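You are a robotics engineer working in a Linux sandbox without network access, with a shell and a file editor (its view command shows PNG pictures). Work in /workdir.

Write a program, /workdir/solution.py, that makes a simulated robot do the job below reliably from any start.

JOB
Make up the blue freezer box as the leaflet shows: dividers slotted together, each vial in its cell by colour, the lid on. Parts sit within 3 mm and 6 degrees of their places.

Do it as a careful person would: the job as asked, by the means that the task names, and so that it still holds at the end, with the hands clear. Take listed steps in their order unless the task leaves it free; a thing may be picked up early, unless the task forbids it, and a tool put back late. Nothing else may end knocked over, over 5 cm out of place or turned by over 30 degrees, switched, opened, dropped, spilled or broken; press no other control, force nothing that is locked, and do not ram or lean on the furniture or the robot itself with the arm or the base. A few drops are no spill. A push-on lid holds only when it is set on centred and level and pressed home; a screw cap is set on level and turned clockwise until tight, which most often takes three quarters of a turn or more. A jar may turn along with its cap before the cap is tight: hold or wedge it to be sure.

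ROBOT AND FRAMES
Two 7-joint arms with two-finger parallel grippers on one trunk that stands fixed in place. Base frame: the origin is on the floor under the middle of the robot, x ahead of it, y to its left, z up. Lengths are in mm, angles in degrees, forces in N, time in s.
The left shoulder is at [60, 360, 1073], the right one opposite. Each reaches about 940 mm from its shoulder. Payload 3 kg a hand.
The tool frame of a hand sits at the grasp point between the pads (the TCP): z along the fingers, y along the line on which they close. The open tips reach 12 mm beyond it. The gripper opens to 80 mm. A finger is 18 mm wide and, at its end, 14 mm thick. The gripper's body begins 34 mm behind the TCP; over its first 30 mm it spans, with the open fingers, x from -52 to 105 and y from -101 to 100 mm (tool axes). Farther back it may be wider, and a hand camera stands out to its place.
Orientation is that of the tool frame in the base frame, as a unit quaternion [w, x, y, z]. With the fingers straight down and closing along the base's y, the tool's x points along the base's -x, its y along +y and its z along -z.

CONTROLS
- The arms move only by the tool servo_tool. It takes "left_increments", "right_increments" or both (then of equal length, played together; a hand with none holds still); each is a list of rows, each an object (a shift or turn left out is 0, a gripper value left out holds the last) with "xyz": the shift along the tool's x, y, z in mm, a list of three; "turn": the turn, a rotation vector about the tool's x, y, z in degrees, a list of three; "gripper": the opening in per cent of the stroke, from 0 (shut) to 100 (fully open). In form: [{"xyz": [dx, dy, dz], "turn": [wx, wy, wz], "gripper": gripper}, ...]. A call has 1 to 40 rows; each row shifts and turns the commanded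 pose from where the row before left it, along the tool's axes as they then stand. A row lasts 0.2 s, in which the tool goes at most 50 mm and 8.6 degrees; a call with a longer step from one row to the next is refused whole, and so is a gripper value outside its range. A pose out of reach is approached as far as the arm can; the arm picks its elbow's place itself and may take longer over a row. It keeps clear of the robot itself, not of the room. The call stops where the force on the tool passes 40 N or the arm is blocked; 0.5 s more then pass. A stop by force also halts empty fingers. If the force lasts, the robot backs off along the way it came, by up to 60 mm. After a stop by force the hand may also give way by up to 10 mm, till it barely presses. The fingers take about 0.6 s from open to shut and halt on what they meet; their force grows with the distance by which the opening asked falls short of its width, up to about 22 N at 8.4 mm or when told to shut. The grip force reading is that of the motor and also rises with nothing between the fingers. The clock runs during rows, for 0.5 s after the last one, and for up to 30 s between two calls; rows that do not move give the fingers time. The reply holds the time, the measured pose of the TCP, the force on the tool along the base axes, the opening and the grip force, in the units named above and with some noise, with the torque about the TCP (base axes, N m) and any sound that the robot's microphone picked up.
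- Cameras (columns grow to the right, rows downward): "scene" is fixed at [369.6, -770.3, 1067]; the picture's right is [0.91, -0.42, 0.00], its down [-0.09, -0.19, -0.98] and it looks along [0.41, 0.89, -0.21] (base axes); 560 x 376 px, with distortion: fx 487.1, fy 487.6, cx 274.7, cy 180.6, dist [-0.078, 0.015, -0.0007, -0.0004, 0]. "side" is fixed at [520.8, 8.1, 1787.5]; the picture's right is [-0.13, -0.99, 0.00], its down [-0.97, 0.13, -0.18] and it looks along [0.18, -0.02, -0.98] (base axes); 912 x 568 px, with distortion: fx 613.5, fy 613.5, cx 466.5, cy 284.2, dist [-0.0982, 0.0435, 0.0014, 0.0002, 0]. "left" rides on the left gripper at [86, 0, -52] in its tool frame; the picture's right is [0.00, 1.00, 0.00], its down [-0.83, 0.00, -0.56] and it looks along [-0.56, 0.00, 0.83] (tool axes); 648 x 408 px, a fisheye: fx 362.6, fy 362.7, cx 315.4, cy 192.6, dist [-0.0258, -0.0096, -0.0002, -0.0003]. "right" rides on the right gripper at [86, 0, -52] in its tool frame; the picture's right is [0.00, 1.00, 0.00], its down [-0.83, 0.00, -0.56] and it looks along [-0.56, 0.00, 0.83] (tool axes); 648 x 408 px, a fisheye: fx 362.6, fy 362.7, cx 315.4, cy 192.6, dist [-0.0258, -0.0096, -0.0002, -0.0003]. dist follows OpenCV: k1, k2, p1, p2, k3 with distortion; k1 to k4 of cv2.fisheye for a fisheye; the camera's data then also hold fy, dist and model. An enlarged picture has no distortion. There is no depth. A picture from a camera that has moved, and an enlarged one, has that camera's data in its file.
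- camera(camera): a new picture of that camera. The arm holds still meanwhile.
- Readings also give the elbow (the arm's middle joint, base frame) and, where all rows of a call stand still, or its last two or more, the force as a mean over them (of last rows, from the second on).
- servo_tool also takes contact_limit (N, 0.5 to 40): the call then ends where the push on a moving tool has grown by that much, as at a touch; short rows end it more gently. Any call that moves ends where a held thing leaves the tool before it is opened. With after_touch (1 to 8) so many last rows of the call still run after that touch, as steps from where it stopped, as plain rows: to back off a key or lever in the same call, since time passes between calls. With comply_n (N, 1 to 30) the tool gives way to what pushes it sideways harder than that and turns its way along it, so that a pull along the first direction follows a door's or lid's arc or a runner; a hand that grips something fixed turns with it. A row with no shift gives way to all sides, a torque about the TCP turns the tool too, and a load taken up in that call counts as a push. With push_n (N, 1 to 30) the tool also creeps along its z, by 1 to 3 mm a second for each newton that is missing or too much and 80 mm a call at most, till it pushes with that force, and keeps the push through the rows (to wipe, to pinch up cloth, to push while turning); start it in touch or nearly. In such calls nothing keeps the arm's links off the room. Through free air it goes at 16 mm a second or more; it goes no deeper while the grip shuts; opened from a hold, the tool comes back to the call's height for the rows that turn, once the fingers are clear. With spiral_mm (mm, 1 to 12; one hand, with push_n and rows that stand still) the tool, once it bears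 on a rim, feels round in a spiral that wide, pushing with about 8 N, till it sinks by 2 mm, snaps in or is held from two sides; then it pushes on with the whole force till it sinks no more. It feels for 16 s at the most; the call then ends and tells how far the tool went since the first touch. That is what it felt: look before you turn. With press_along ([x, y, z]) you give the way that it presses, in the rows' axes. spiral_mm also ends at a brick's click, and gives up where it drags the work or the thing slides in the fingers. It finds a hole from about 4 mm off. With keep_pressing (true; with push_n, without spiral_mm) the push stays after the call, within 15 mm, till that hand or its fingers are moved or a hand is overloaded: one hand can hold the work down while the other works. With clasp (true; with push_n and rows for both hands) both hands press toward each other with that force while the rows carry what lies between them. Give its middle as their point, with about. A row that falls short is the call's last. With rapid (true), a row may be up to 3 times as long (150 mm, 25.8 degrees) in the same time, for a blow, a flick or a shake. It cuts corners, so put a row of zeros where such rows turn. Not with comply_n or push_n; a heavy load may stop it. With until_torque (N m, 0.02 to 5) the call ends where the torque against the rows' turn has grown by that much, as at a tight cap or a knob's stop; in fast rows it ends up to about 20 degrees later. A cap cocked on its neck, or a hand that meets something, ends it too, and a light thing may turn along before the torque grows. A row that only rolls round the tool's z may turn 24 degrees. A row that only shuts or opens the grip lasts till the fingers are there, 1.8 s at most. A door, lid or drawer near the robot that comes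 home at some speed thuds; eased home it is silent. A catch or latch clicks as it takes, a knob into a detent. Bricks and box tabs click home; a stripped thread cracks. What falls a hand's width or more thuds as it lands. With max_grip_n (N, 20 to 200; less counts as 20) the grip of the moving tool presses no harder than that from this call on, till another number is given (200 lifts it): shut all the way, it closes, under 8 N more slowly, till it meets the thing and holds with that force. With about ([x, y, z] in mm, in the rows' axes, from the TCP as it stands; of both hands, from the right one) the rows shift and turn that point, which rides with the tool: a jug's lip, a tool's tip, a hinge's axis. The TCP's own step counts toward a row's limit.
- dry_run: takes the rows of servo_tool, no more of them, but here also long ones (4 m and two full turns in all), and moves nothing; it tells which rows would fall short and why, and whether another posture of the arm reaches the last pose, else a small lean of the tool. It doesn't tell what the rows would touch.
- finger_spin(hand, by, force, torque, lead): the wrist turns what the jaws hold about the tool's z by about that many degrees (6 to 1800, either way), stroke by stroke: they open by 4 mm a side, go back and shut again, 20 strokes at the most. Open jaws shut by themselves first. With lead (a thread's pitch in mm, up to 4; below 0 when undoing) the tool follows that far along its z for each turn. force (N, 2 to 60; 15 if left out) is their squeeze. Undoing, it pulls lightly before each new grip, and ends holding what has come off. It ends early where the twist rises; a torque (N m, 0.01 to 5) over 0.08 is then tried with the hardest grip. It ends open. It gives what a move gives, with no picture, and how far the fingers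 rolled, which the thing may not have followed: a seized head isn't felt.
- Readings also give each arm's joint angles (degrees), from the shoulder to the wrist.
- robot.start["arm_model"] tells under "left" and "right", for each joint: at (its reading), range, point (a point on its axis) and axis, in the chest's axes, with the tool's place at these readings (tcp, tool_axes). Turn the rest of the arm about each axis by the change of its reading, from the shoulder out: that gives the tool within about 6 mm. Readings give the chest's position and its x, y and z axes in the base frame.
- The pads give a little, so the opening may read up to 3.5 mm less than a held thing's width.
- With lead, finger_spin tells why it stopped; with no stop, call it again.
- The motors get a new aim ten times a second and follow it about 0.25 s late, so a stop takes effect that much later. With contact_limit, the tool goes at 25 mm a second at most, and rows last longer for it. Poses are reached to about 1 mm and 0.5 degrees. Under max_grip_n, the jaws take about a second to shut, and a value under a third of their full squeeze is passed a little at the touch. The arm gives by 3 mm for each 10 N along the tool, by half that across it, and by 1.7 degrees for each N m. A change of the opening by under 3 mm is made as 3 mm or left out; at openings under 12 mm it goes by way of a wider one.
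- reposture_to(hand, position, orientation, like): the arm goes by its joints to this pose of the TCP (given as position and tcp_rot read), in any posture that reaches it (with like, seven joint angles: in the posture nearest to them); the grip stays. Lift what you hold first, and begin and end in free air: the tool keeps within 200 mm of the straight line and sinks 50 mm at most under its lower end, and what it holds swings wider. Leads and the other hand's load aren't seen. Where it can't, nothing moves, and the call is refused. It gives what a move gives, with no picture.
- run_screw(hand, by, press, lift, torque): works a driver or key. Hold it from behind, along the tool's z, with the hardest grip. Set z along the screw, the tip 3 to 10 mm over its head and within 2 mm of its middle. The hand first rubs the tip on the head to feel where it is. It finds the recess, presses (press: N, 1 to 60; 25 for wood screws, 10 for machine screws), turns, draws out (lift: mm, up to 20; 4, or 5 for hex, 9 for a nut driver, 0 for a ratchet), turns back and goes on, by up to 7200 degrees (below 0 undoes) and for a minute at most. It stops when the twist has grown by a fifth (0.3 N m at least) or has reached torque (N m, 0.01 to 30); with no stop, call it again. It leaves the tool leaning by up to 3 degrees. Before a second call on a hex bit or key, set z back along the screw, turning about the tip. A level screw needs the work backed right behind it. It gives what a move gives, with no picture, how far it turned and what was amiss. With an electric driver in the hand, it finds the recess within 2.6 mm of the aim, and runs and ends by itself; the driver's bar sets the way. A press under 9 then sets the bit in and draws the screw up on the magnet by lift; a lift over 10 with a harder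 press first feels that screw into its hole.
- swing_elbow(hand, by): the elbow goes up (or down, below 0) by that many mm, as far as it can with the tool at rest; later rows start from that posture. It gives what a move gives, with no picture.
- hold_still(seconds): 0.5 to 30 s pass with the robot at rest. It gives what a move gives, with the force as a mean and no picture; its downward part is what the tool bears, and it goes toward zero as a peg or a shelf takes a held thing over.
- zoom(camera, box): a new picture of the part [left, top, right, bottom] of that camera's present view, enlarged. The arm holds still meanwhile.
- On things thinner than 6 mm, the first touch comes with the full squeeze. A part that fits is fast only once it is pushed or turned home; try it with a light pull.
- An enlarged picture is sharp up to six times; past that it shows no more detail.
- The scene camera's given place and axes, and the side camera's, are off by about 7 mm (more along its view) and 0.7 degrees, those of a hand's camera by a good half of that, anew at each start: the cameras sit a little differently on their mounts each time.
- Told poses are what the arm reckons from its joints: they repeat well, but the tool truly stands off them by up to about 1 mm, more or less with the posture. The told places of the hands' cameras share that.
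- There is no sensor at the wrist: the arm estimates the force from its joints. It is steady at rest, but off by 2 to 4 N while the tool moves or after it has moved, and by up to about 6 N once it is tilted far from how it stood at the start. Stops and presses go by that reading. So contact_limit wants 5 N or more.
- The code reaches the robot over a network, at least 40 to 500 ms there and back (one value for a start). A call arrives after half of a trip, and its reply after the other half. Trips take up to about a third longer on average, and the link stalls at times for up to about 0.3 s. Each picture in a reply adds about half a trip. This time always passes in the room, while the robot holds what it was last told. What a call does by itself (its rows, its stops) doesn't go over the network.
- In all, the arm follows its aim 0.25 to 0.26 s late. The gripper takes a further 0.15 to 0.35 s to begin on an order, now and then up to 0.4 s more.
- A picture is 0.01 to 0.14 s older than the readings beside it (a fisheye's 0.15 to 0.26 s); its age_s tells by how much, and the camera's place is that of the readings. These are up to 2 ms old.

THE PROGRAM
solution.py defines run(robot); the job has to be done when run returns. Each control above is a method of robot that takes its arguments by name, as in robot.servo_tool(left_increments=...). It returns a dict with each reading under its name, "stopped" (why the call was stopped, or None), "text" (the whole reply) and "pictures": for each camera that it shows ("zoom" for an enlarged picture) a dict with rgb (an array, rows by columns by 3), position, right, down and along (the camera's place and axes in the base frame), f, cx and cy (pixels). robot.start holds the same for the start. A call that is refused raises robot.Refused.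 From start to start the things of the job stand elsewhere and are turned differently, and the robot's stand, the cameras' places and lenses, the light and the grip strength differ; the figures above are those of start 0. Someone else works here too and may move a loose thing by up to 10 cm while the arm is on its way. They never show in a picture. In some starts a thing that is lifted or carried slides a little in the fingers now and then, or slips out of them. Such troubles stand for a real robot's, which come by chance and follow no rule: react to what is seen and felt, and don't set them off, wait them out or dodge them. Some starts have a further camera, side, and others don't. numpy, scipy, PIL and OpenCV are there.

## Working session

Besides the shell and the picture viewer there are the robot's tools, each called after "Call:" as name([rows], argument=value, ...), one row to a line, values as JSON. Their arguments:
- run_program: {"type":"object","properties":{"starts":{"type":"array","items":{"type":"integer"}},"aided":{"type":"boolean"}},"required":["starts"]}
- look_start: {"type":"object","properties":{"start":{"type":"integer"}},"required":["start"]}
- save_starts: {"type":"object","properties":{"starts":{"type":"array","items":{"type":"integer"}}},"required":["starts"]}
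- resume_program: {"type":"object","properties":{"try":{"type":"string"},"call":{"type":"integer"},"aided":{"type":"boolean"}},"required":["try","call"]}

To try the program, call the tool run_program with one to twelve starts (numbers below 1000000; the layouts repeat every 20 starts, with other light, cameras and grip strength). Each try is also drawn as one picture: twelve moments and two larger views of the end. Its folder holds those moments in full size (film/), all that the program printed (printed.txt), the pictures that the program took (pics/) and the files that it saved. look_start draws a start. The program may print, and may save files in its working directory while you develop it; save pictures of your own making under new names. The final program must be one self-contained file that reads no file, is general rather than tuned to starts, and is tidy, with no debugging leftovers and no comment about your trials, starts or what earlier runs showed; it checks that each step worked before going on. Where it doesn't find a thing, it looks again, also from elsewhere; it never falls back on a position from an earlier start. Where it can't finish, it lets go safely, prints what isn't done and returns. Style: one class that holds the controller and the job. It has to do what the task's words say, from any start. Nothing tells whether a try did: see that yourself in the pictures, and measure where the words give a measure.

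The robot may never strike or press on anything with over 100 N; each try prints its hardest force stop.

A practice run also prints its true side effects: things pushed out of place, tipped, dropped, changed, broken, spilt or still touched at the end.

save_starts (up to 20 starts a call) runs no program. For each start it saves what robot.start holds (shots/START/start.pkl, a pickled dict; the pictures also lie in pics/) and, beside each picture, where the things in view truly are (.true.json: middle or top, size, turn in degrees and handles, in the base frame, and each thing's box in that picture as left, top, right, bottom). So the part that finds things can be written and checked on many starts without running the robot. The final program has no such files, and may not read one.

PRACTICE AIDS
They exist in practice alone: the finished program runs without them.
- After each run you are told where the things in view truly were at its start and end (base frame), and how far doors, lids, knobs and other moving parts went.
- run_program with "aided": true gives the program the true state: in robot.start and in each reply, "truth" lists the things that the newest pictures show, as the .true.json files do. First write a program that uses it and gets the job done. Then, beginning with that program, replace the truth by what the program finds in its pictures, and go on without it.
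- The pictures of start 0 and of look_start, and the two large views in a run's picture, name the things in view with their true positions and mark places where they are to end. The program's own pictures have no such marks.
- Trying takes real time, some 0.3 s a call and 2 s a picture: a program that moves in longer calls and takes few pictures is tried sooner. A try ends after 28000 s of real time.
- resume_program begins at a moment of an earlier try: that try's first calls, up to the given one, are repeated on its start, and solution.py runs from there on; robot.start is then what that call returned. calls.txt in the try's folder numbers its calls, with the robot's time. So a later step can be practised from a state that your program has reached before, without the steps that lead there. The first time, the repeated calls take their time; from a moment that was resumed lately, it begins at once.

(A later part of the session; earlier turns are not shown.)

```bash
cd /workdir && sed -n 1,450p src/a_core.py
```

```text
"""Make up the blue freezer box: long dividers, short dividers, vials, lid.

Every part has a small edge model that is fitted to the pictures of the hand
cameras. Over the box, the carrying hand and the free hand both look at the
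part and the box, so each part is aimed by where it truly hangs in the fingers.
Lengths are in mm, angles in degrees; a pose is a 4 x 4 matrix in the base frame.
"""
import collections
import functools
import itertools
import math
from types import SimpleNamespace

import cv2
import numpy as np
from numpy.linalg import inv, norm
from scipy.optimize import least_squares
from scipy.spatial.transform import Rotation

HANDS = ("left", "right")
OTHER = {"left": "right", "right": "left"}


# ---------------------------------------------------------------- frames

def frame(position=(0, 0, 0), turn=(0, 0, 0)):
    pose = np.eye(4)
    pose[:3, :3] = cv2.Rodrigues(np.radians(np.asarray(turn, float)))[0]
    pose[:3, 3] = position
    return pose


def spin(angle):
    return frame(turn=(0, 0, angle))


def raised(pose, height):
    return frame((0, 0, height)) @ pose


def moved(pose, points):
    return np.asarray(points, float) @ pose[:3, :3].T + pose[:3, 3]


def turn_of(pose):
    return Rotation.from_matrix(pose[:3, :3]).as_rotvec(degrees=True)


def share_of(step, share):
    return frame(step[:3, 3] * share, turn_of(step) * share)


def is_near(one, other):
    step = inv(one) @ other
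    return norm(step[:3, 3]) < 8 and norm(turn_of(step)) < 10


def yaw_of(pose):
    return math.degrees(math.atan2(pose[1, 0], pose[0, 0]))


def lean_of(pose):
    return math.degrees(math.acos(np.clip(pose[2, 2], -1, 1)))


def level(pose):
    return frame(pose[:3, 3], (0, 0, yaw_of(pose)))


def along(axis, position):
    """A pose whose z is the axis and whose y is level."""
    lean = math.degrees(math.atan2(math.hypot(axis[0], axis[1]), axis[2]))
    heading = math.degrees(math.atan2(axis[1], axis[0]))
    return frame(position, (0, 0, heading)) @ frame(turn=(0, lean, 0))


# ---------------------------------------------------------------- the kit
# A thing's x is its length, its z is up and its origin lies in its underside
# (the box's on its inner floor).

PITCH = 22.5
BOX_INSIDE = (56.05, 33.55)
BOX_RIBS = (52.5, 30.0)
BOX_FLOOR = 22.0
BOX_SHOULDER = 16.0
BOX_RIM = 30.0
BOARD_TOP = 10.0
DIVIDER_HEIGHT = 40.0
DIVIDER_THICKNESS = 2.5
VIAL_HEIGHT = 62.0
VIAL_RADIUS = 8.0
CAP_HEIGHT = 14.0
CAP_RADIUS = 8.65
LID_HEIGHT = 52.0
HANDLE_TOP = 66.0

# The leaflet's view from above, as cells to the right of and beyond the middle one.
PATTERN = {(0, 0): "green", (-1, 1): "red", (1, 1): "purple", (-2, 0): "yellow",
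           (2, 0): "yellow", (-1, -1): "purple", (1, -1): "red"}
HOLDERS = (("long divider", 0, 32), ("long divider", 0, 70),
           ("short divider", 45, -50), ("short divider", -45, -50),
           ("short divider", 45, -10), ("short divider", -45, -10))
HUES = {"red": (-30, 15), "yellow": (34, 72), "green": (118, 185),
        "purple": (241, 305), "blue": (202, 237)}


def pieces(lines, longest=9.0):
    """Cuts lines into short pieces, as an array n x 2 x 3."""
    out = []
    for start, end in np.asarray(lines, float):
        marks = np.linspace(start, end, 1 + math.ceil(norm(end - start) / longest))
        out += zip(marks[:-1], marks[1:])
    return np.array(out).reshape(-1, 2, 3)


def outline(half_x, half_y, z, x=0, y=0, corner=3):
    a, b = half_x - corner, half_y - corner
    return ([[(x - a, y + s * half_y, z), (x + a, y + s * half_y, z)] for s in (-1, 1)]
            + [[(x + s * half_x, y - b, z), (x + s * half_x, y + b, z)] for s in (-1, 1)])


def uprights(half_x, half_y, low, high):
    return [[(x, y, low), (x, y, high)] for x in (-half_x, half_x) for y in (-half_y, half_y)]


def cuboid(half_x, half_y, low, high, x=0, y=0):
    return [(x - half_x, y - half_y, low), (x + half_x, y + half_y, high)]


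def walls(half_x, half_y, high, inner=BOX_INSIDE):
    """Four solids from the inner half sizes out to these."""
    x, y = inner
    return ([cuboid(half_x, (half_y - y) / 2, 0, high, 0, s * (half_y + y) / 2) for s in (-1, 1)]
            + [cuboid((half_x - x) / 2, half_y, 0, high, s * (half_x + x) / 2) for s in (-1, 1)])


def shape(lines, solids, middle, rough=(), clear=(), longest=9.0):
    """Rough lines serve the search only; clear solids hide nothing."""
    every = np.array(list(solids) + list(clear), float)
    return SimpleNamespace(
        edges=pieces(lines, longest), rough=pieces(rough), middle=np.array([0, 0, middle], float),
        opaque=np.array(solids, float), solids=every,
        corners=np.array(list(itertools.product(*zip(every[:, 0].min(0), every[:, 1].max(0))))))


def divider_shape(half, slots, slots_up):
    def z(height):
        return height if slots_up else DIVIDER_HEIGHT - height

    thick = DIVIDER_THICKNESS / 2
    ends = [-half] + [s + side for s in slots for side in (-1.65, 1.65)] + [half]
    flat = [((-half + 2, z(0)), (half - 2, z(0)))]
    solids = [cuboid(half, thick, *sorted((z(0), z(19.5))))]
    for left, right in zip(ends[::2], ends[1::2]):
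        flat.append(((left + 2, z(40)), (right - 2, z(40))))
        flat += [((x, z(2 if abs(x) == half else 21)), (x, z(36.5))) for x in (left, right)]
        solids.append(cuboid((right - left) / 2, thick, *sorted((z(19.5), z(40))),
                             (left + right) / 2))
    lines = [[(x, y, height) for x, height in line] for line in flat for y in (-thick, thick)]
    return shape(lines, solids, 30)


def kit_shapes():
    holders = [(60 if kind == "long divider" else 37.5, x, y) for kind, x, y in HOLDERS]
    return {
        "box": shape(
            outline(58.25, 35.75, BOX_RIM) + outline(*BOX_INSIDE, BOX_RIM)
            + outline(55.25, 32.75, BOX_RIM - 0.8) + outline(61.5, 39, BOX_SHOULDER - 0.2),
            walls(58.25, 35.75, BOX_RIM) + walls(61.5, 39, BOX_SHOULDER - 0.2)
            + walls(75.75, 55.6, 6) + [cuboid(75.75, 55.6, -BOX_FLOOR, -1)],
            BOX_RIM, rough=outline(75.75, 55.6, 6) + outline(62, 39.5, 6),
            clear=walls(*BOX_INSIDE, BOX_RIM, BOX_RIBS)),
        "long divider": divider_shape(54.7, PITCH * np.arange(-1.5, 2), True),
        "short divider": divider_shape(32.2, PITCH * np.arange(-0.5, 1), False),
        "vial": shape([], [cuboid(7.5, 7.5, 0, VIAL_HEIGHT)], VIAL_HEIGHT - CAP_HEIGHT / 2),
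        "lid": shape(
            outline(61.5, 39, LID_HEIGHT) + outline(61.5, 39, 0) + uprights(61.5, 39, 3, 49)
            + 2 * (outline(21.6, 5.6, HANDLE_TOP - 0.4, corner=1.5)
                   + outline(21.6, 5.6, LID_HEIGHT + 0.4, corner=1.5)
                   + uprights(21.6, 5.6, LID_HEIGHT + 2, HANDLE_TOP - 2)),
            [cuboid(21.6, 5.6, LID_HEIGHT, HANDLE_TOP - 0.4)], 59,
            clear=[cuboid(61.5, 39, 0, LID_HEIGHT)]),
        "divider board": shape(
            outline(95, 90, BOARD_TOP)
            + [line for half, x, y in holders for line in outline(half, 6, 22, x, y)],
            [cuboid(95, 90, 0, BOARD_TOP)]
            + [cuboid(half, 2.2, 0, 22, x, y + s) for half, x, y in holders for s in (-3.8, 3.8)],
            BOARD_TOP, longest=15),
        "vial board": shape(
            outline(85, 100, BOARD_TOP) + outline(76, 33, 30, 0, -47),
            [cuboid(85, 100, 0, BOARD_TOP), cuboid(76, 33, 0, 30, 0, -47)], BOARD_TOP, longest=15),
        "leaflet": shape(outline(210, 148.5, 0), [cuboid(210, 148.5, -10, 0)], 0, longest=25),
    }


SHAPES = kit_shapes()
DIVIDERS = ("long divider", "short divider")
PARTS = DIVIDERS + ("vial", "lid")


def thing(kind, pose, colour=None):
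    """Its share is how much of its edges showed when it was last fitted to pictures."""
    return SimpleNamespace(kind=kind, pose=pose, colour=colour, shape=SHAPES[kind], share=0.0)


def without(items, *apart):
    return [item for item in items if all(item is not other for other in apart)]


def name_of(item):
    return f"{item.colour} vial" if item.kind == "vial" else item.kind


def twins_of(kind):
    """The turns after which a part looks the same."""
    return [spin(angle) for angle in range(0, 360, 15 if kind == "vial" else 180)]


def middle_of(item):
    return moved(item.pose, item.shape.middle)


def vial_edges(eye):
    """The outline of a vial as it shows from a point in its own frame."""
    heading, away = math.atan2(eye[1], eye[0]), math.hypot(eye[0], eye[1])
    neck = VIAL_HEIGHT - CAP_HEIGHT

    def point(radius, angle, z):
        return radius * math.cos(heading + angle), radius * math.sin(heading + angle), z

    lines = []
    for radius, low, high in ((VIAL_RADIUS, 1.5, neck), (CAP_RADIUS, neck, VIAL_HEIGHT)):
        side = math.acos(min(1.0, radius / away))
        top = high - 1
        if high == neck and eye[2] > neck:
            top -= 3.5 * (eye[2] - neck) / away
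        if top > low + 3:
            lines += [[point(radius, s * side, low + 1), point(radius, s * side, top)]
                      for s in (-1, 1)]
    for radius, z, whole in ((VIAL_RADIUS, 0, eye[2] < 0), (CAP_RADIUS, neck, False),
                             (CAP_RADIUS, VIAL_HEIGHT, eye[2] > VIAL_HEIGHT)):
        if z == 0 and away < 0.25 * eye[2]:
            continue
        angles = np.radians(np.arange(-180, 181, 30) if whole else np.arange(-75, 76, 30))
        lines += [[point(1.02 * radius, a, z), point(1.02 * radius, b, z)]
                  for a, b in zip(angles[:-1], angles[1:])]
    return pieces(lines, 7.0)


# ---------------------------------------------------------------- the hand
# In the tool frame.

STROKE = 80.0
PLAY = 10.0
FINGERS_DOWN = frame(turn=(0, 180, 0))
PAD_CORNERS = [(-9, 0, 9), (-6, 0, 12), (6, 0, 12), (9, 0, 9)]
CAMERA = frame((86, 0, -52), (0, -34.2, 0)) @ spin(90)


def finger_solids(opening):
    parts = ((9, 0, 14, -5.5, 9), (6, 0, 14, 9, 12), (9.5, 8, 18, -9, -5.5),
             (10, 10, 21.5, -15, -9), (11, 10, 25.5, -36, -15))
    return [cuboid(x, (outer - inner) / 2, low, high, 0, s * (opening + inner + outer) / 2)
            for x, inner, outer, low, high in parts for s in (-1, 1)]


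PALM_SOLIDS = [cuboid(17, 101, -40, -34), cuboid(23, 101, -128, -40), cuboid(44, 44, -210, -105),
               cuboid(12, 17, -84, -46, -42), cuboid(5, 16, -85, -49, 93),
               cuboid(12, 16, -78, -58, 93), cuboid(19, 16, -73, -65, 92),
               cuboid(25, 6, -100, -72, 50)]
HAND_BALLS = np.array([(0, y, z, 36) for y in (-75, -25, 25, 75) for z in (-60, -103)]
                      + [(0, y, -12, 24) for y in (-42, -14, 14, 42)]
                      + [(85, 0, -68, 30), (-35, 0, -65, 30), (45, 0, -88, 22), (0, 0, -150, 50)])
WRIST = (0, 0, -207)
LINK_RADIUS = 62.0
FOREARM_BULGE = (40, 55, 60)


def surface_points(solids, spacing):
    points = []
    for low, high in np.asarray(solids, float):
        axes = [np.linspace(a, b, 1 + math.ceil((b - a) / spacing)) for a, b in zip(low, high)]
        grid = np.stack(np.meshgrid(*axes), -1).reshape(-1, 3)
        points.append(grid[((grid == low) | (grid == high)).any(1)])
    return np.vstack(points)


PALM_POINTS = surface_points(PALM_SOLIDS, 11.0)
SHUT_FINGER_POINTS = surface_points(finger_solids(0.01), 4.0)


@functools.cache
def hand_points(*openings):
    return np.vstack([PALM_POINTS] + [SHUT_FINGER_POINTS + np.sign(SHUT_FINGER_POINTS)
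                                      * (0, opening / 2, 0) for opening in openings])


def hand_solids(opening):
    return np.array(finger_solids(opening) + PALM_SOLIDS)


def beyond(over):
    return (norm(np.maximum(over, 0), axis=-1) + np.minimum(over.max(-1), 0)).min(1)


def outside(points, solids):
    return beyond(np.maximum(solids[:, 0] - points[:, None], points[:, None] - solids[:, 1]))


def distances(points, item):
    """How far each point lies outside of the thing; below zero inside."""
    local = moved(inv(item.pose), points)
    if item.kind != "vial":
        return outside(local, item.shape.solids)
    return beyond(np.stack([np.hypot(local[:, 0], local[:, 1]) - CAP_RADIUS,
                            np.abs(local[:, 2] - VIAL_HEIGHT / 2) - VIAL_HEIGHT / 2], -1)[:, None])


def clearance(points, things, bench, radii=0.0, enough=15.0):
    """The least distance from balls at the points to the things and the bench, up to enough."""
    radii = np.broadcast_to(radii, len(points))
    least, reach = min(enough, (points[:, 2] - radii).min() - bench), enough + radii.max()
    for item in things:
        corners = moved(item.pose, item.shape.corners)
        near = ((points > corners.min(0) - reach) & (points < corners.max(0) + reach)).all(1)
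        if near.any():
            least = min(least, (distances(points[near], item) - radii[near]).min())
    return least


def grasp_at(place, depth, tilt, width, cost, pinch=False, askew=0):
    """A hold whose pads, tilted in their plane, reach that deep below the place's x-y plane.

    For more reach the pads may come askew: they turn the part to themselves as they shut.
    """
    tool = frame(turn=(0, tilt, 0)) @ FINGERS_DOWN
    tips = -moved(tool, PAD_CORNERS)[:, 2].min()
    return SimpleNamespace(pose=place @ raised(tool, tips - depth), width=width, pinch=pinch,
                           askew=frame(turn=(askew, 0, 0)), cost=cost + abs(tilt) / 60 + abs(askew))


def divider_grasps(kind):
    """By its faces from any edge, or, to take it up when it lies flat, pinched by two edges."""
    half = SHAPES[kind].solids[0, 1, 0]
    tabs = PITCH * np.arange(-(half // PITCH), half // PITCH + 1)
    tops = [(frame((x, 0, DIVIDER_HEIGHT)), abs(x) / 15) for x in tabs]
    rims = tops + [(frame((x, 0, 0), (0, 180, 0)), 5 + abs(x) / 15) for x in tabs]
    rims += [(frame((s * half, 0, DIVIDER_HEIGHT / 2), (0, s * 90, 0)), 5) for s in (-1, 1)]
    spans = [(x, DIVIDER_HEIGHT / 2, 0, DIVIDER_HEIGHT) for x in tabs]
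    spans += [(0, z, 90, 2 * half) for z in (10, 20, 30) if 2 * half + PLAY < STROKE]
    return ([grasp_at(rim, 12, tilt, DIVIDER_THICKNESS, cost)
             for rim, cost in rims for tilt in range(-60, 61, 15)]
            + [grasp_at(rim, 12, tilt, DIVIDER_THICKNESS, cost, askew=askew)
               for rim, cost in tops for tilt in range(-30, 31, 15) for askew in (-8, -4, 4, 8)]
            + [grasp_at(frame((x, 0, z), (90, 0, 0)) @ spin(turn + flip), DIVIDER_THICKNESS / 2,
                        tilt, width, 7 + abs(tilt) / 8, pinch=True)
               for x, z, turn, width in spans for flip in (0, 180)
               for tilt in (-24, -12, 0, 12, 24)])


def vial_grasps():
    """Round the cap from above; or, clear of what it lies on, from one side or by its ends."""
    cap = frame(SHAPES["vial"].middle)
    return ([grasp_at(cap, 7.5, tilt, 2 * CAP_RADIUS, 0) for tilt in range(-45, 46, 15)]
            + [grasp_at(frame((0, 0, z), (0, s * 90, 0)), 5.2, -s * tilt, 2 * radius, cost)
               for z, radius, cost in ((cap[2, 3], CAP_RADIUS, 1), (35, VIAL_RADIUS, 2),
                                       (18, VIAL_RADIUS, 3))
               for s in (-1, 1) for tilt in (-15, 0, 15, 30, 37.5, 45, 52.5, 60)]
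            + [grasp_at(frame((0, 0, VIAL_HEIGHT / 2), (0, 90, 0)) @ spin(turn), depth, tilt,
                        VIAL_HEIGHT, cost) for depth, cost in ((5.2, 6), (-3, 8))
               for turn in (-90, 90) for tilt in (-30, -15, 0, 15, 30)])


def lid_grasps():
    """By its handle; or, to take it up when it lies on its back, by the rim of a wall."""
    holds = [(frame((0, 0, HANDLE_TOP), (0, 0, turn)), width, cost)
             for turn, width, cost in ((0, 12, 0), (90, 44, 1))]
    holds += [(spin(turn) @ frame((0, s * half, 0), (0, 180, 0)), 2.5, 5)
              for turn, half in ((0, 37.75), (90, 60.25)) for s in (-1, 1)]
    return [grasp_at(place, 12.5, tilt, width, cost)
            for place, width, cost in holds for tilt in range(-60, 61, 15)]


def usable(kind, grasps):
    return sorted((grasp for grasp in grasps
                   if distances(moved(grasp.pose, PALM_POINTS), thing(kind, np.eye(4))).min() > 4),
                  key=lambda grasp: grasp.cost)


GRASPS = {kind: usable(kind, grasps) for kind, grasps in zip(
    PARTS, [*map(divider_grasps, DIVIDERS), vial_grasps(), lid_grasps()])}


# ---------------------------------------------------------------- pictures

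def make_view(picture):
    told = np.eye(4)
    u, _, vt = np.linalg.svd(np.array([picture["right"], picture["down"], picture["along"]]).T)
    told[:3, :3], told[:3, 3] = u @ vt, picture["position"]
    rgb = np.ascontiguousarray(picture["rgb"][..., :3])
    return SimpleNamespace(
        rgb=rgb, told=told, pose=told, hands=[],
        tones=cv2.GaussianBlur(np.sqrt(rgb.astype(np.float32) + 8), (0, 0), 0.7),
        focal=np.array([picture["f"], picture.get("fy", picture["f"])]),
        centre=np.array([picture["cx"], picture["cy"]]), size=np.array(rgb.shape[1::-1]),
        fisheye=picture["dist"] if picture.get("model") == "fisheye" else None)


def remounted(view, mount):
    """The pose of a hand's view, corrected for how its camera truly sits."""
    return view.camera @ mount @ inv(view.camera) @ view.told


def fisheye_gain(view, angle):
    return 1 + sum(k * angle ** (2 * n + 2) for n, k in enumerate(view.fisheye))


def project(view, points):
    local = (np.asarray(points, float) - view.pose[:3, 3]) @ view.pose[:3, :3]
    if view.fisheye is None:
        scale = 1 / np.maximum(local[..., 2], 1.0)
    else:
        off = np.hypot(local[..., 0], local[..., 1]) + 1e-9
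        angle = np.minimum(np.arctan2(off, local[..., 2]), 1.5)
        scale = angle * fisheye_gain(view, angle) / off
    return view.centre + view.focal * local[..., :2] * scale[..., None]


def rays(view, pixels):
    flat = (np.asarray(pixels, float) - view.centre) / view.focal
    off = norm(flat, axis=-1, keepdims=True) + 1e-9
    angle = np.arctan(off)
    if view.fisheye is not None:
        for _ in range(8):
            angle = off / fisheye_gain(view, angle)
    return np.concatenate([flat / off * np.sin(angle), np.cos(angle)], -1) @ view.pose[:3, :3].T


def on_plane(view, pixels, height):
    way = rays(view, pixels)
    return view.pose[:3, 3] + way * (height - view.pose[2, 3]) / np.minimum(way[..., 2:], -0.05)


def inside(view, pixels, margin=2):
    return ((pixels >= margin) & (pixels < view.size - margin)).all(-1)


def sample(image, pixels):
    grid = pixels.reshape(-1, pixels.shape[-2], 2).astype(np.float32)
    out = cv2.remap(image, grid[..., 0], grid[..., 1], cv2.INTER_CUBIC,
```

```bash
cd /workdir && sed -n 450,880p src/a_core.py
```

```text
    out = cv2.remap(image, grid[..., 0], grid[..., 1], cv2.INTER_CUBIC,
                    borderMode=cv2.BORDER_REPLICATE)
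    return out.reshape(pixels.shape[:-1] + image.shape[2:])


def hidden(view, points, things):
    """Which points have a thing or a hand between them and the camera."""
    out = np.zeros(len(points), bool)
    for pose, solids in [(item.pose, item.shape.opaque) for item in things] + view.hands:
        back = inv(pose)
        start = moved(back, points)[:, None]
        way = moved(back, view.pose[:3, 3]) - start + 1e-9
        way *= 1 - 25 / norm(way, axis=-1, keepdims=True)
        a, b = (solids[:, 0] + 0.12 - start) / way, (solids[:, 1] - 0.12 - start) / way
        enter, leave = np.minimum(a, b).max(-1), np.maximum(a, b).min(-1)
        out |= ((enter < leave) & (leave > 0) & (enter < 1)).any(1)
    return out


def visible_edges(view, item, others, rough=False):
    if item.kind == "vial":
        edges = vial_edges(moved(inv(item.pose), view.pose[:3, 3]))
    else:
        edges = np.vstack([item.shape.edges, item.shape.rough]) if rough else item.shape.edges
        others = others + [item]
    ends = moved(item.pose, edges)
    pixels = project(view, ends)
    keep = inside(view, pixels).all(1) & (norm(pixels[:, 1] - pixels[:, 0], axis=1) > 2)
    return edges[keep & ~hidden(view, ends.reshape(-1, 3), others).reshape(-1, 2).any(1)]


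def scan(view, ends, reach):
    """Looks across each piece for image edges, up to reach pixels to both sides."""
    shares = np.linspace(0.06, 0.94, 8)[:, None]
    line = project(view, ends[:, :1] + (ends[:, 1:] - ends[:, :1]) * shares)
    normal = (line[:, -1] - line[:, 0])[:, ::-1] * (-1, 1)
    normal /= norm(normal, axis=1, keepdims=True) + 1e-9
    offsets = 0.5 * np.arange(-2 * math.ceil(reach) - 2, 2 * math.ceil(reach) + 3)
    tones = sample(view.tones, line[:, :, None] + normal[:, None, None] * offsets[:, None]).mean(1)
    slope = norm(tones[:, 2:] - tones[:, :-2], axis=-1)
    before, at, after = slope[:, :-2], slope[:, 1:-1], slope[:, 2:]
    strength = np.where((at > before) & (at >= after), at ** 2 / (at ** 2 + 0.3 ** 2), 0)
    strength *= 0.7 + 0.3 * np.minimum(at / 2, 1)
    exact = offsets[2:-2] + 0.25 * (before - after) / np.minimum(before - 2 * at + after, -1e-6)
    return SimpleNamespace(normal=normal, offsets=offsets[2:-2], exact=exact, strength=strength)


def nudged(item, step):
    middle = item.shape.middle
    return item.pose @ frame(middle + step[:3], step[3:]) @ frame(-middle)


def slopes(view, item, edges):
    """Pixels that each piece moves for a unit step of the thing, as an array n x 2 x 6."""
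    points = edges.mean(1)
    here = project(view, moved(item.pose, points))
    return np.stack([project(view, moved(nudged(item, step), points)) - here
                     for step in 0.1 * np.eye(6)], -1) / 0.1


def search(views, item, others, spread):
    """Shifts the thing, within the spread, to where most of its edges meet image edges."""
    scans = []
    for view in views:
        edges = visible_edges(view, item, others, rough=True)
        if len(edges):
            gain = slopes(view, item, edges) * spread
            reach = min(90.0, 3 + 1.2 * np.percentile(norm(gain, axis=(1, 2)), 80))
            found = scan(view, moved(item.pose, edges), reach)
            scans.append((np.einsum("ni,nik->nk", found.normal, gain), found.strength))
    if not scans:
        return
    swing = np.maximum(np.sqrt((np.vstack([gain for gain, _ in scans]) ** 2).mean(0)), 0.5)
    random = np.random.default_rng(0)
    steps = np.vstack([np.zeros(6), random.normal(0, 0.5, (12000, 6))])
    for blur, keep in ((max(2.0, swing.max() / 8), 60), (max(1.5, swing.max() / 16), 25),
                       (1.3, 10), (0.9, 5), (0.9, 1)):
        score = -0.01 * (steps ** 2).sum(1)
        count = sum(len(gain) for gain, _ in scans)
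        for gain, strength in scans:
            wide, width = strength.copy(), strength.shape[1]
            for k in range(1, min(width, int(5 * blur))):
                fade = math.exp(-0.5 * (0.5 * k / blur) ** 2)
                wide[:, k:] = np.maximum(wide[:, k:], fade * strength[:, :-k])
                wide[:, :-k] = np.maximum(wide[:, :-k], fade * strength[:, k:])
            wide[:, [0, -1]] = 0
            index = np.clip(np.rint(2 * steps @ gain.T).astype(int) + width // 2, 0, width - 1)
            score += wide[np.arange(len(gain)), index].sum(1) / count
        best = steps[np.argsort(-score)[:keep]]
        jitter = random.normal(0, 1, (4000 // keep, keep, 6)) * np.minimum(0.7 * blur / swing, 0.4)
        steps = np.vstack([best, (best + jitter * random.random((4000 // keep, keep, 1)))
                           .reshape(-1, 6)])
    item.pose = nudged(item, best[0] * spread)


def match(view, item, others, reach):
    """The image edge that lies nearest to each visible piece."""
    edges = visible_edges(view, item, others)
    if not len(edges):
        return None
    found = scan(view, moved(item.pose, edges), reach)
    pick = (found.strength * np.exp(-2 * (found.offsets / reach) ** 2)).argmax(1)
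    rows = np.arange(len(edges))
    offset = found.exact[rows, pick].clip(-reach, reach)
    pixels = project(view, moved(item.pose, edges.mean(1))) + found.normal * offset[:, None]
    return SimpleNamespace(view=view, edges=edges, normal=found.normal, offset=offset,
                           pixels=pixels, strength=found.strength[rows, pick])


def fit(views, item, things, spread):
    """Fits the thing's pose to the views and tells the share of its edges that show there.

    The spread is how far it may be off along and about its own axes.
    """
    spread = np.asarray(spread, float)
    others = without(things, item)
    start = item.pose
    search(views, item, others, spread)
    search(views, item, others, np.minimum(spread, 0.5 + spread / 4))
    for reach in (3, 2, 2, 2):
        matches = [m for m in (match(view, item, others, reach) for view in views) if m]
        if not matches:
            return 0.0
        gain = np.vstack([np.einsum("ni,nik->nk", m.normal, slopes(m.view, item, m.edges))
                          for m in matches])
        offset = np.concatenate([m.offset for m in matches])
        strength = np.concatenate([m.strength for m in matches])
        gone = inv(start) @ item.pose
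        gone = np.r_[moved(gone, item.shape.middle) - item.shape.middle, turn_of(gone)]
        step, hold = np.zeros(6), (2 / spread) ** 2
        for _ in range(4):
            weight = strength / (1 + ((offset - gain @ step) / 0.7) ** 2)
            step = np.linalg.solve(gain.T * weight @ gain + np.diag(hold),
                                   gain.T @ (weight * offset) - hold * gone)
        item.pose = nudged(item, step)
    agree = np.minimum(2 * strength, 1) * np.exp(-0.5 * (offset - gain @ step) ** 2)
    item.share = agree.sum() / max(len(agree), 12)
    return item.share


def calibration(sightings, box):
    """The box's pose, each camera's seat on its hand and each hand's offset from its readings.

    They best explain the sightings: for each hand, views with the box's pose as seen in them.
    """
    middle = frame(SHAPES["box"].middle)

    def unpack(guess):
        hands = dict(zip(HANDS, guess[4:].reshape(2, 3, 3)))
        return (level(box) @ frame(guess[:3], (0, 0, guess[3])),
                {hand: frame(*hands[hand][:2]) for hand in HANDS},
                {hand: hands[hand][2] for hand in HANDS})

    def errors(guess):
        pose, mounts, offsets = unpack(guess)
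        out = [guess[4:] / np.tile((3, 3, 7, 0.3, 0.3, 0.3, 0.8, 0.8, 0.5), 2)]
        for hand in HANDS:
            for view, seen in sightings[hand]:
                camera = frame(offsets[hand]) @ remounted(view, mounts[hand])
                due, found = inv(camera) @ pose @ middle, inv(view.pose) @ seen @ middle
                out += [(due - found)[:3, 3] / (0.4, 0.4, 0.8),
                        turn_of(due @ inv(found)) / (0.4, 0.4, 0.15)]
        return np.concatenate(out)

    solution = least_squares(errors, np.zeros(22), loss="soft_l1", f_scale=1.5)
    misfit = np.abs(solution.fun)
    if max(misfit[:18].max(), np.percentile(misfit, 90)) > 4:
        raise RuntimeError("the pictures of the box do not agree")
    return unpack(solution.x)


def has_hue(hue, colour):
    low, high = HUES[colour]
    return (hue - low) % 360 < high - low


def colour_mask(rgb, colour):
    hue, saturation, value = cv2.split(cv2.cvtColor(
        cv2.GaussianBlur(rgb, (0, 0), 0.8).astype(np.float32) / 255, cv2.COLOR_RGB2HSV))
    strong = (saturation > 0.66) & (value > 0.1)
    if colour != "blue":
        strong |= saturation * value > 0.38
    return strong & has_hue(hue, colour)


def shades(views, point, others):
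    """The hues and saturations round a point, from each view that sees it."""
    out = []
    for view in views:
        pixel = project(view, point[None])
        if inside(view, pixel)[0] and not hidden(view, point[None], others)[0]:
            grid = np.mgrid[-1:1:7j, -1:1:7j].T * 4 * view.focal / norm(point - view.pose[:3, 3])
            patch = sample(view.rgb, pixel + grid).astype(np.float32) / 255
            out.append(cv2.split(cv2.cvtColor(patch, cv2.COLOR_RGB2HSV))[:2])
    return out


def tinted(views, item, others):
    """Whether a vial's cap or the lid's handle has its colour in a view that sees it."""
    votes = [(has_hue(hue, item.colour) & (saturation > 0.35)).mean() > 0.3
             for hue, saturation in shades(views, middle_of(item), others)]
    return any(votes) or not votes


def is_reversed(views, vial, others):
    """Whether a vial's pale foot, which warm light makes yellow, has been taken for its cap."""
    ends = [[saturation for _, saturation in shades(views, moved(vial.pose, (0, 0, z)), others)]
            for z in (CAP_HEIGHT / 2, VIAL_HEIGHT - CAP_HEIGHT / 2)]
    return all(ends) and np.median(ends[0]) > np.median(ends[1])


def gleam(views, divider):
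    """How many times as bright as the pictures on the whole a divider's upper edge is."""
    points = moved(divider.pose, [[(x, 0, DIVIDER_HEIGHT) for x in (-PITCH, 0, PITCH)]])
    return np.median([sample(view.rgb, project(view, points)).min(-1)
                      / (1 + np.median(view.rgb.min(-1))) for view in views])


def blobs(view, colour):
    """Patches of a colour, each with its outline, its ray and its solid angle."""
    mask = cv2.morphologyEx(colour_mask(view.rgb, colour).astype(np.uint8), cv2.MORPH_OPEN,
                            np.ones((3, 3), np.uint8))
    out = []
    for contour in cv2.findContours(mask, cv2.RETR_EXTERNAL, cv2.CHAIN_APPROX_NONE)[0]:
        moments = cv2.moments(cv2.convexHull(contour))
        if moments["m00"] >= 12:
            centre = np.array([moments["m10"], moments["m01"]]) / moments["m00"]
            ray, right, below = rays(view, centre + np.array([(0, 0), (1, 0), (0, 1)]))
            area = (moments["m00"] + len(contour) / 2) * norm(np.cross(right - ray, below - ray))
            out.append(SimpleNamespace(view=view, contour=contour[:, 0], ray=ray, area=area))
    return out


def spots(views, colour, areas, miss):
    """Places where patches of a colour and of a size in square mm agree between views."""
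    patches = [patch for view in views for patch in blobs(view, colour)]

    def crossing(group):
        across = [np.eye(3) - np.outer(p.ray, p.ray) for p in group]
        return np.linalg.solve(sum(across) + 1e-9 * np.eye(3),
                               sum(a @ p.view.pose[:3, 3] for a, p in zip(across, group)))

    def error(patch, point):
        way = point - patch.view.pose[:3, 3]
        sized = way @ patch.ray > 0 and areas[0] < patch.area * (way @ way) < areas[1]
        return norm(np.cross(way, patch.ray)) if sized else np.inf

    found = []
    for pair in itertools.combinations(patches, 2):
        if pair[0].view is pair[1].view or pair[0].ray @ pair[1].ray > 0.99:
            continue
        point = crossing(pair)
        if max(error(patch, point) for patch in pair) < miss:
            nearest = [min((p for p in patches if p.view is view), default=None,
                           key=lambda p: error(p, point)) for view in views]
            group = [p for p in nearest if p and error(p, point) < 1.5 * miss]
            point = crossing(group)
            found.append(SimpleNamespace(point=point, patches=group, rank=sum(
                max(0.0, 1 - error(p, point) / (3 * miss)) for p in group)))
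    return sorted(found, key=lambda spot: -spot.rank)


def distinct(found):
    """Drops the spots that rest on patches which better spots have used."""
    used, out = set(), []
    for spot in found:
        if sum(id(patch) not in used for patch in spot.patches) >= 2:
            used.update(map(id, spot.patches))
            out.append(spot)
    return out


def long_way(spot):
    """The heading of the longer side of a spot's outline seen from above."""
    sides = []
    for patch in spot.patches:
        flat = on_plane(patch.view, patch.contour, spot.point[2])[:, :2].astype(np.float32)
        _, (width, height), angle = cv2.minAreaRect(flat)
        sides.append(np.exp(2j * math.radians(angle if width > height else angle + 90)))
    return math.degrees(np.angle(sum(sides))) / 2


def warmth(rgb):
    return (rgb[..., 0] - rgb[..., 2]) / (rgb[..., 0] + rgb[..., 2] + 40) / 0.08


def whiteness(rgb):
    white = rgb.min(-1) / np.percentile(rgb.min(-1), 97)
    return np.maximum(white, 0.75) / 0.1


def brightness(rgb):
    return np.log(rgb.min(-1) + 20) / 0.12


def glint(rgb):
    """Thin bright lines, widened to bands."""
    lines = cv2.morphologyEx(rgb.min(-1), cv2.MORPH_TOPHAT, np.ones((7, 7)))
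    return cv2.dilate(lines, np.ones((9, 9))) / 25


def face_guesses(views, half, feature, start, reach, count):
    """Poses of a rectangle that has more of the feature than its margin all round.

    They lie within the reach of the start: shifts in x, y and z, and turns about z, y and x.
    """
    scale = math.sqrt(min(half))
    rim = pieces(outline(*half, 0), max(half) / 2.5).mean(1)
    outward = np.sign(rim) * (np.abs(rim) > np.r_[half, 1] - 1e-6)
    bands = np.stack([rim + outward * scale * width for width in (-0.53, -1.57, 0.53, 1.57)])
    maps = [feature(cv2.GaussianBlur(view.rgb.astype(np.float32), (0, 0), 1.2)) for view in views]

    def turns(trials):
        return Rotation.from_euler("ZYX", trials[..., 3:], degrees=True).as_matrix() @ start[:3, :3]

    def score(trials):
        points = (np.einsum("nij,bkj->nbki", turns(trials), bands)
                  + trials[:, None, None, :3] + start[:3, 3])
        total = 0
        for view, values in zip(views, maps):
            pixels = project(view, points)
            column, row = np.moveaxis(np.rint(pixels).clip(0, view.size - 1).astype(int), -1, 0)
            value = values[row, column]
            total += ((value[:, :2] - value[:, 2:]).clip(-1, 1).mean(1)
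                      * inside(view, pixels).all(1)).mean(1)
        return total

    random = np.random.default_rng(0)
    trials = random.uniform(-1, 1, (1000 * np.count_nonzero(reach) ** 2 + 8000, 6)) * reach
    cell = np.r_[np.full(3, 1.7 * scale), 20]
    step = np.minimum(np.r_[np.full(3, 1.1 * scale), 7, 10, 20], reach)
    for keep in (600, 400, 200, 100, 100):
        scores = np.concatenate([score(part) for part in np.array_split(trials, 30)])
        trials = trials[np.argsort(-scores)[:8 * keep]]
        firsts = np.unique(np.rint(trials[:, :4] / cell), axis=0, return_index=True)[1]
        best = trials[np.sort(firsts)[:keep]]
        trials = np.vstack([best] + [best + random.normal(0, step, best.shape) for _ in range(12)])
        step = 0.7 * step
    guesses = []
    for trial in best:
        if all(norm((trial - other)[:4] / cell) > 1.2 for other in guesses):
            guesses.append(trial)
    return [frame(start[:3, 3] + trial[:3], turn_of(turns(trial))) for trial in guesses[:count]]


# ---------------------------------------------------------------- the arm

def make_arm(model, chest):
    axes = np.array(model["axis"], float)
    tool = np.eye(4)
    u, _, vt = np.linalg.svd(np.array(model["tool_axes"]).T)
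    tool[:3, :3], tool[:3, 3] = u @ vt, model["tcp"]
    return SimpleNamespace(
        at=np.array(model["at"]), limits=np.array(model["range"]), chest=chest, tool=tool,
        points=np.array(model["point"], float), axes=axes / norm(axes, axis=1, keepdims=True))


def forward(arm, joints):
    """The tool's pose and each joint's point and axis."""
    pose, points, axes = arm.chest, [], []
    for point, axis, angle in zip(arm.points, arm.axes, joints - arm.at):
        points.append(moved(pose, point))
        axes.append(pose[:3, :3] @ axis)
        link = frame(turn=axis * angle)
        link[:3, 3] = point - link[:3, :3] @ point
        pose = pose @ link
    return pose @ arm.tool, np.array(points), np.array(axes)


def stretch(arm, tool):
    """About how far the wrist is from the shoulder at this pose of the tool."""
    way = moved(arm.chest, arm.points[0]) - moved(tool, WRIST)
    lengthwise = way @ tool[:3, 2]
    return math.hypot(lengthwise, norm(way - lengthwise * tool[:3, 2]) - 88)


def inverse(arm, tool):
    """Joint angles with the elbow up and room to each limit, or None."""
    way = tool[:3, 3] - moved(arm.chest, arm.points[0])
    heading = math.degrees(math.atan2(way[1], way[0])) * arm.axes[0, 2]
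    rest = np.array([heading, 20, 0, 110, 0, 50, 0.0])
    pull = np.array([0.3, 0.05, 1, 0.05, 0.3, 0.05, 0]) ** 2
    low, high = arm.limits[:, 0] + 8, arm.limits[:, 1] - 8
    low[3] = 36
    joints = rest.copy()
    pose, _, axes = forward(arm, joints)
    joints[6] = math.degrees(math.atan2(np.cross(pose[:3, 1], tool[:3, 1]) @ axes[6],
                                        pose[:3, 1] @ tool[:3, 1]))
    for count in range(45):
        pose, points, axes = forward(arm, joints)
        error = np.r_[(tool[:3, 3] - pose[:3, 3]) / 300,
                      cv2.Rodrigues(tool[:3, :3] @ pose[:3, :3].T)[0].ravel()]
        if count > 14 and norm(error) < 5e-4:
            middle = arm.limits[6].mean()
            joints[6] = (joints[6] - middle + 180) % 360 - 180 + middle
            return joints if low[6] < joints[6] < high[6] else None
        gain = np.vstack([np.cross(axes, pose[:3, 3] - points).T / 300, axes.T])
        weight = pull * (0.02 if count < 14 else 0)
        step = np.linalg.solve(gain.T @ gain + np.diag(weight + 5e-4),
                               gain.T @ error + weight * np.radians(rest - joints))
        joints += np.degrees(step) * min(1, 0.4 / (np.abs(step).max() + 1e-9))
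        joints[:6] = joints[:6].clip(low[:6], high[:6])
    return None


def arm_balls(arm, joints):
    """The centres and radii of balls that wrap the arm and the hand."""
    tool, points, axes = forward(arm, joints)
    forearm = np.linspace(points[3], points[4], 7)
    links = np.vstack([np.linspace(points[0], points[3], 4), forearm,
                       forearm[-3:] - np.outer(FOREARM_BULGE, axes[5]),
                       np.linspace(points[4], moved(tool, WRIST), 3)[1:]])
    return (np.vstack([links, moved(tool, HAND_BALLS[:, :3])]),
            np.r_[np.full(len(links), LINK_RADIUS), HAND_BALLS[:, 3]])


def links_of(balls):
    centres, radii = balls
    return centres[radii == LINK_RADIUS], radii[radii == LINK_RADIUS]


def gap_between(one, other):
    return (norm(one[0][:, None] - other[0], axis=-1) - one[1][:, None] - other[1]).min()


def aiming(target, distance, heading, slant, roll=0):
    """The tool pose whose camera looks at the target, slant degrees off straight down."""
    tool = (spin(heading) @ frame(turn=(0, 34.2 - slant, 0)) @ FINGERS_DOWN
            @ frame(turn=roll * CAMERA[:3, 2]))
    camera = tool @ CAMERA
    return frame(target - distance * camera[:3, 2] - camera[:3, 3]) @ tool
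```

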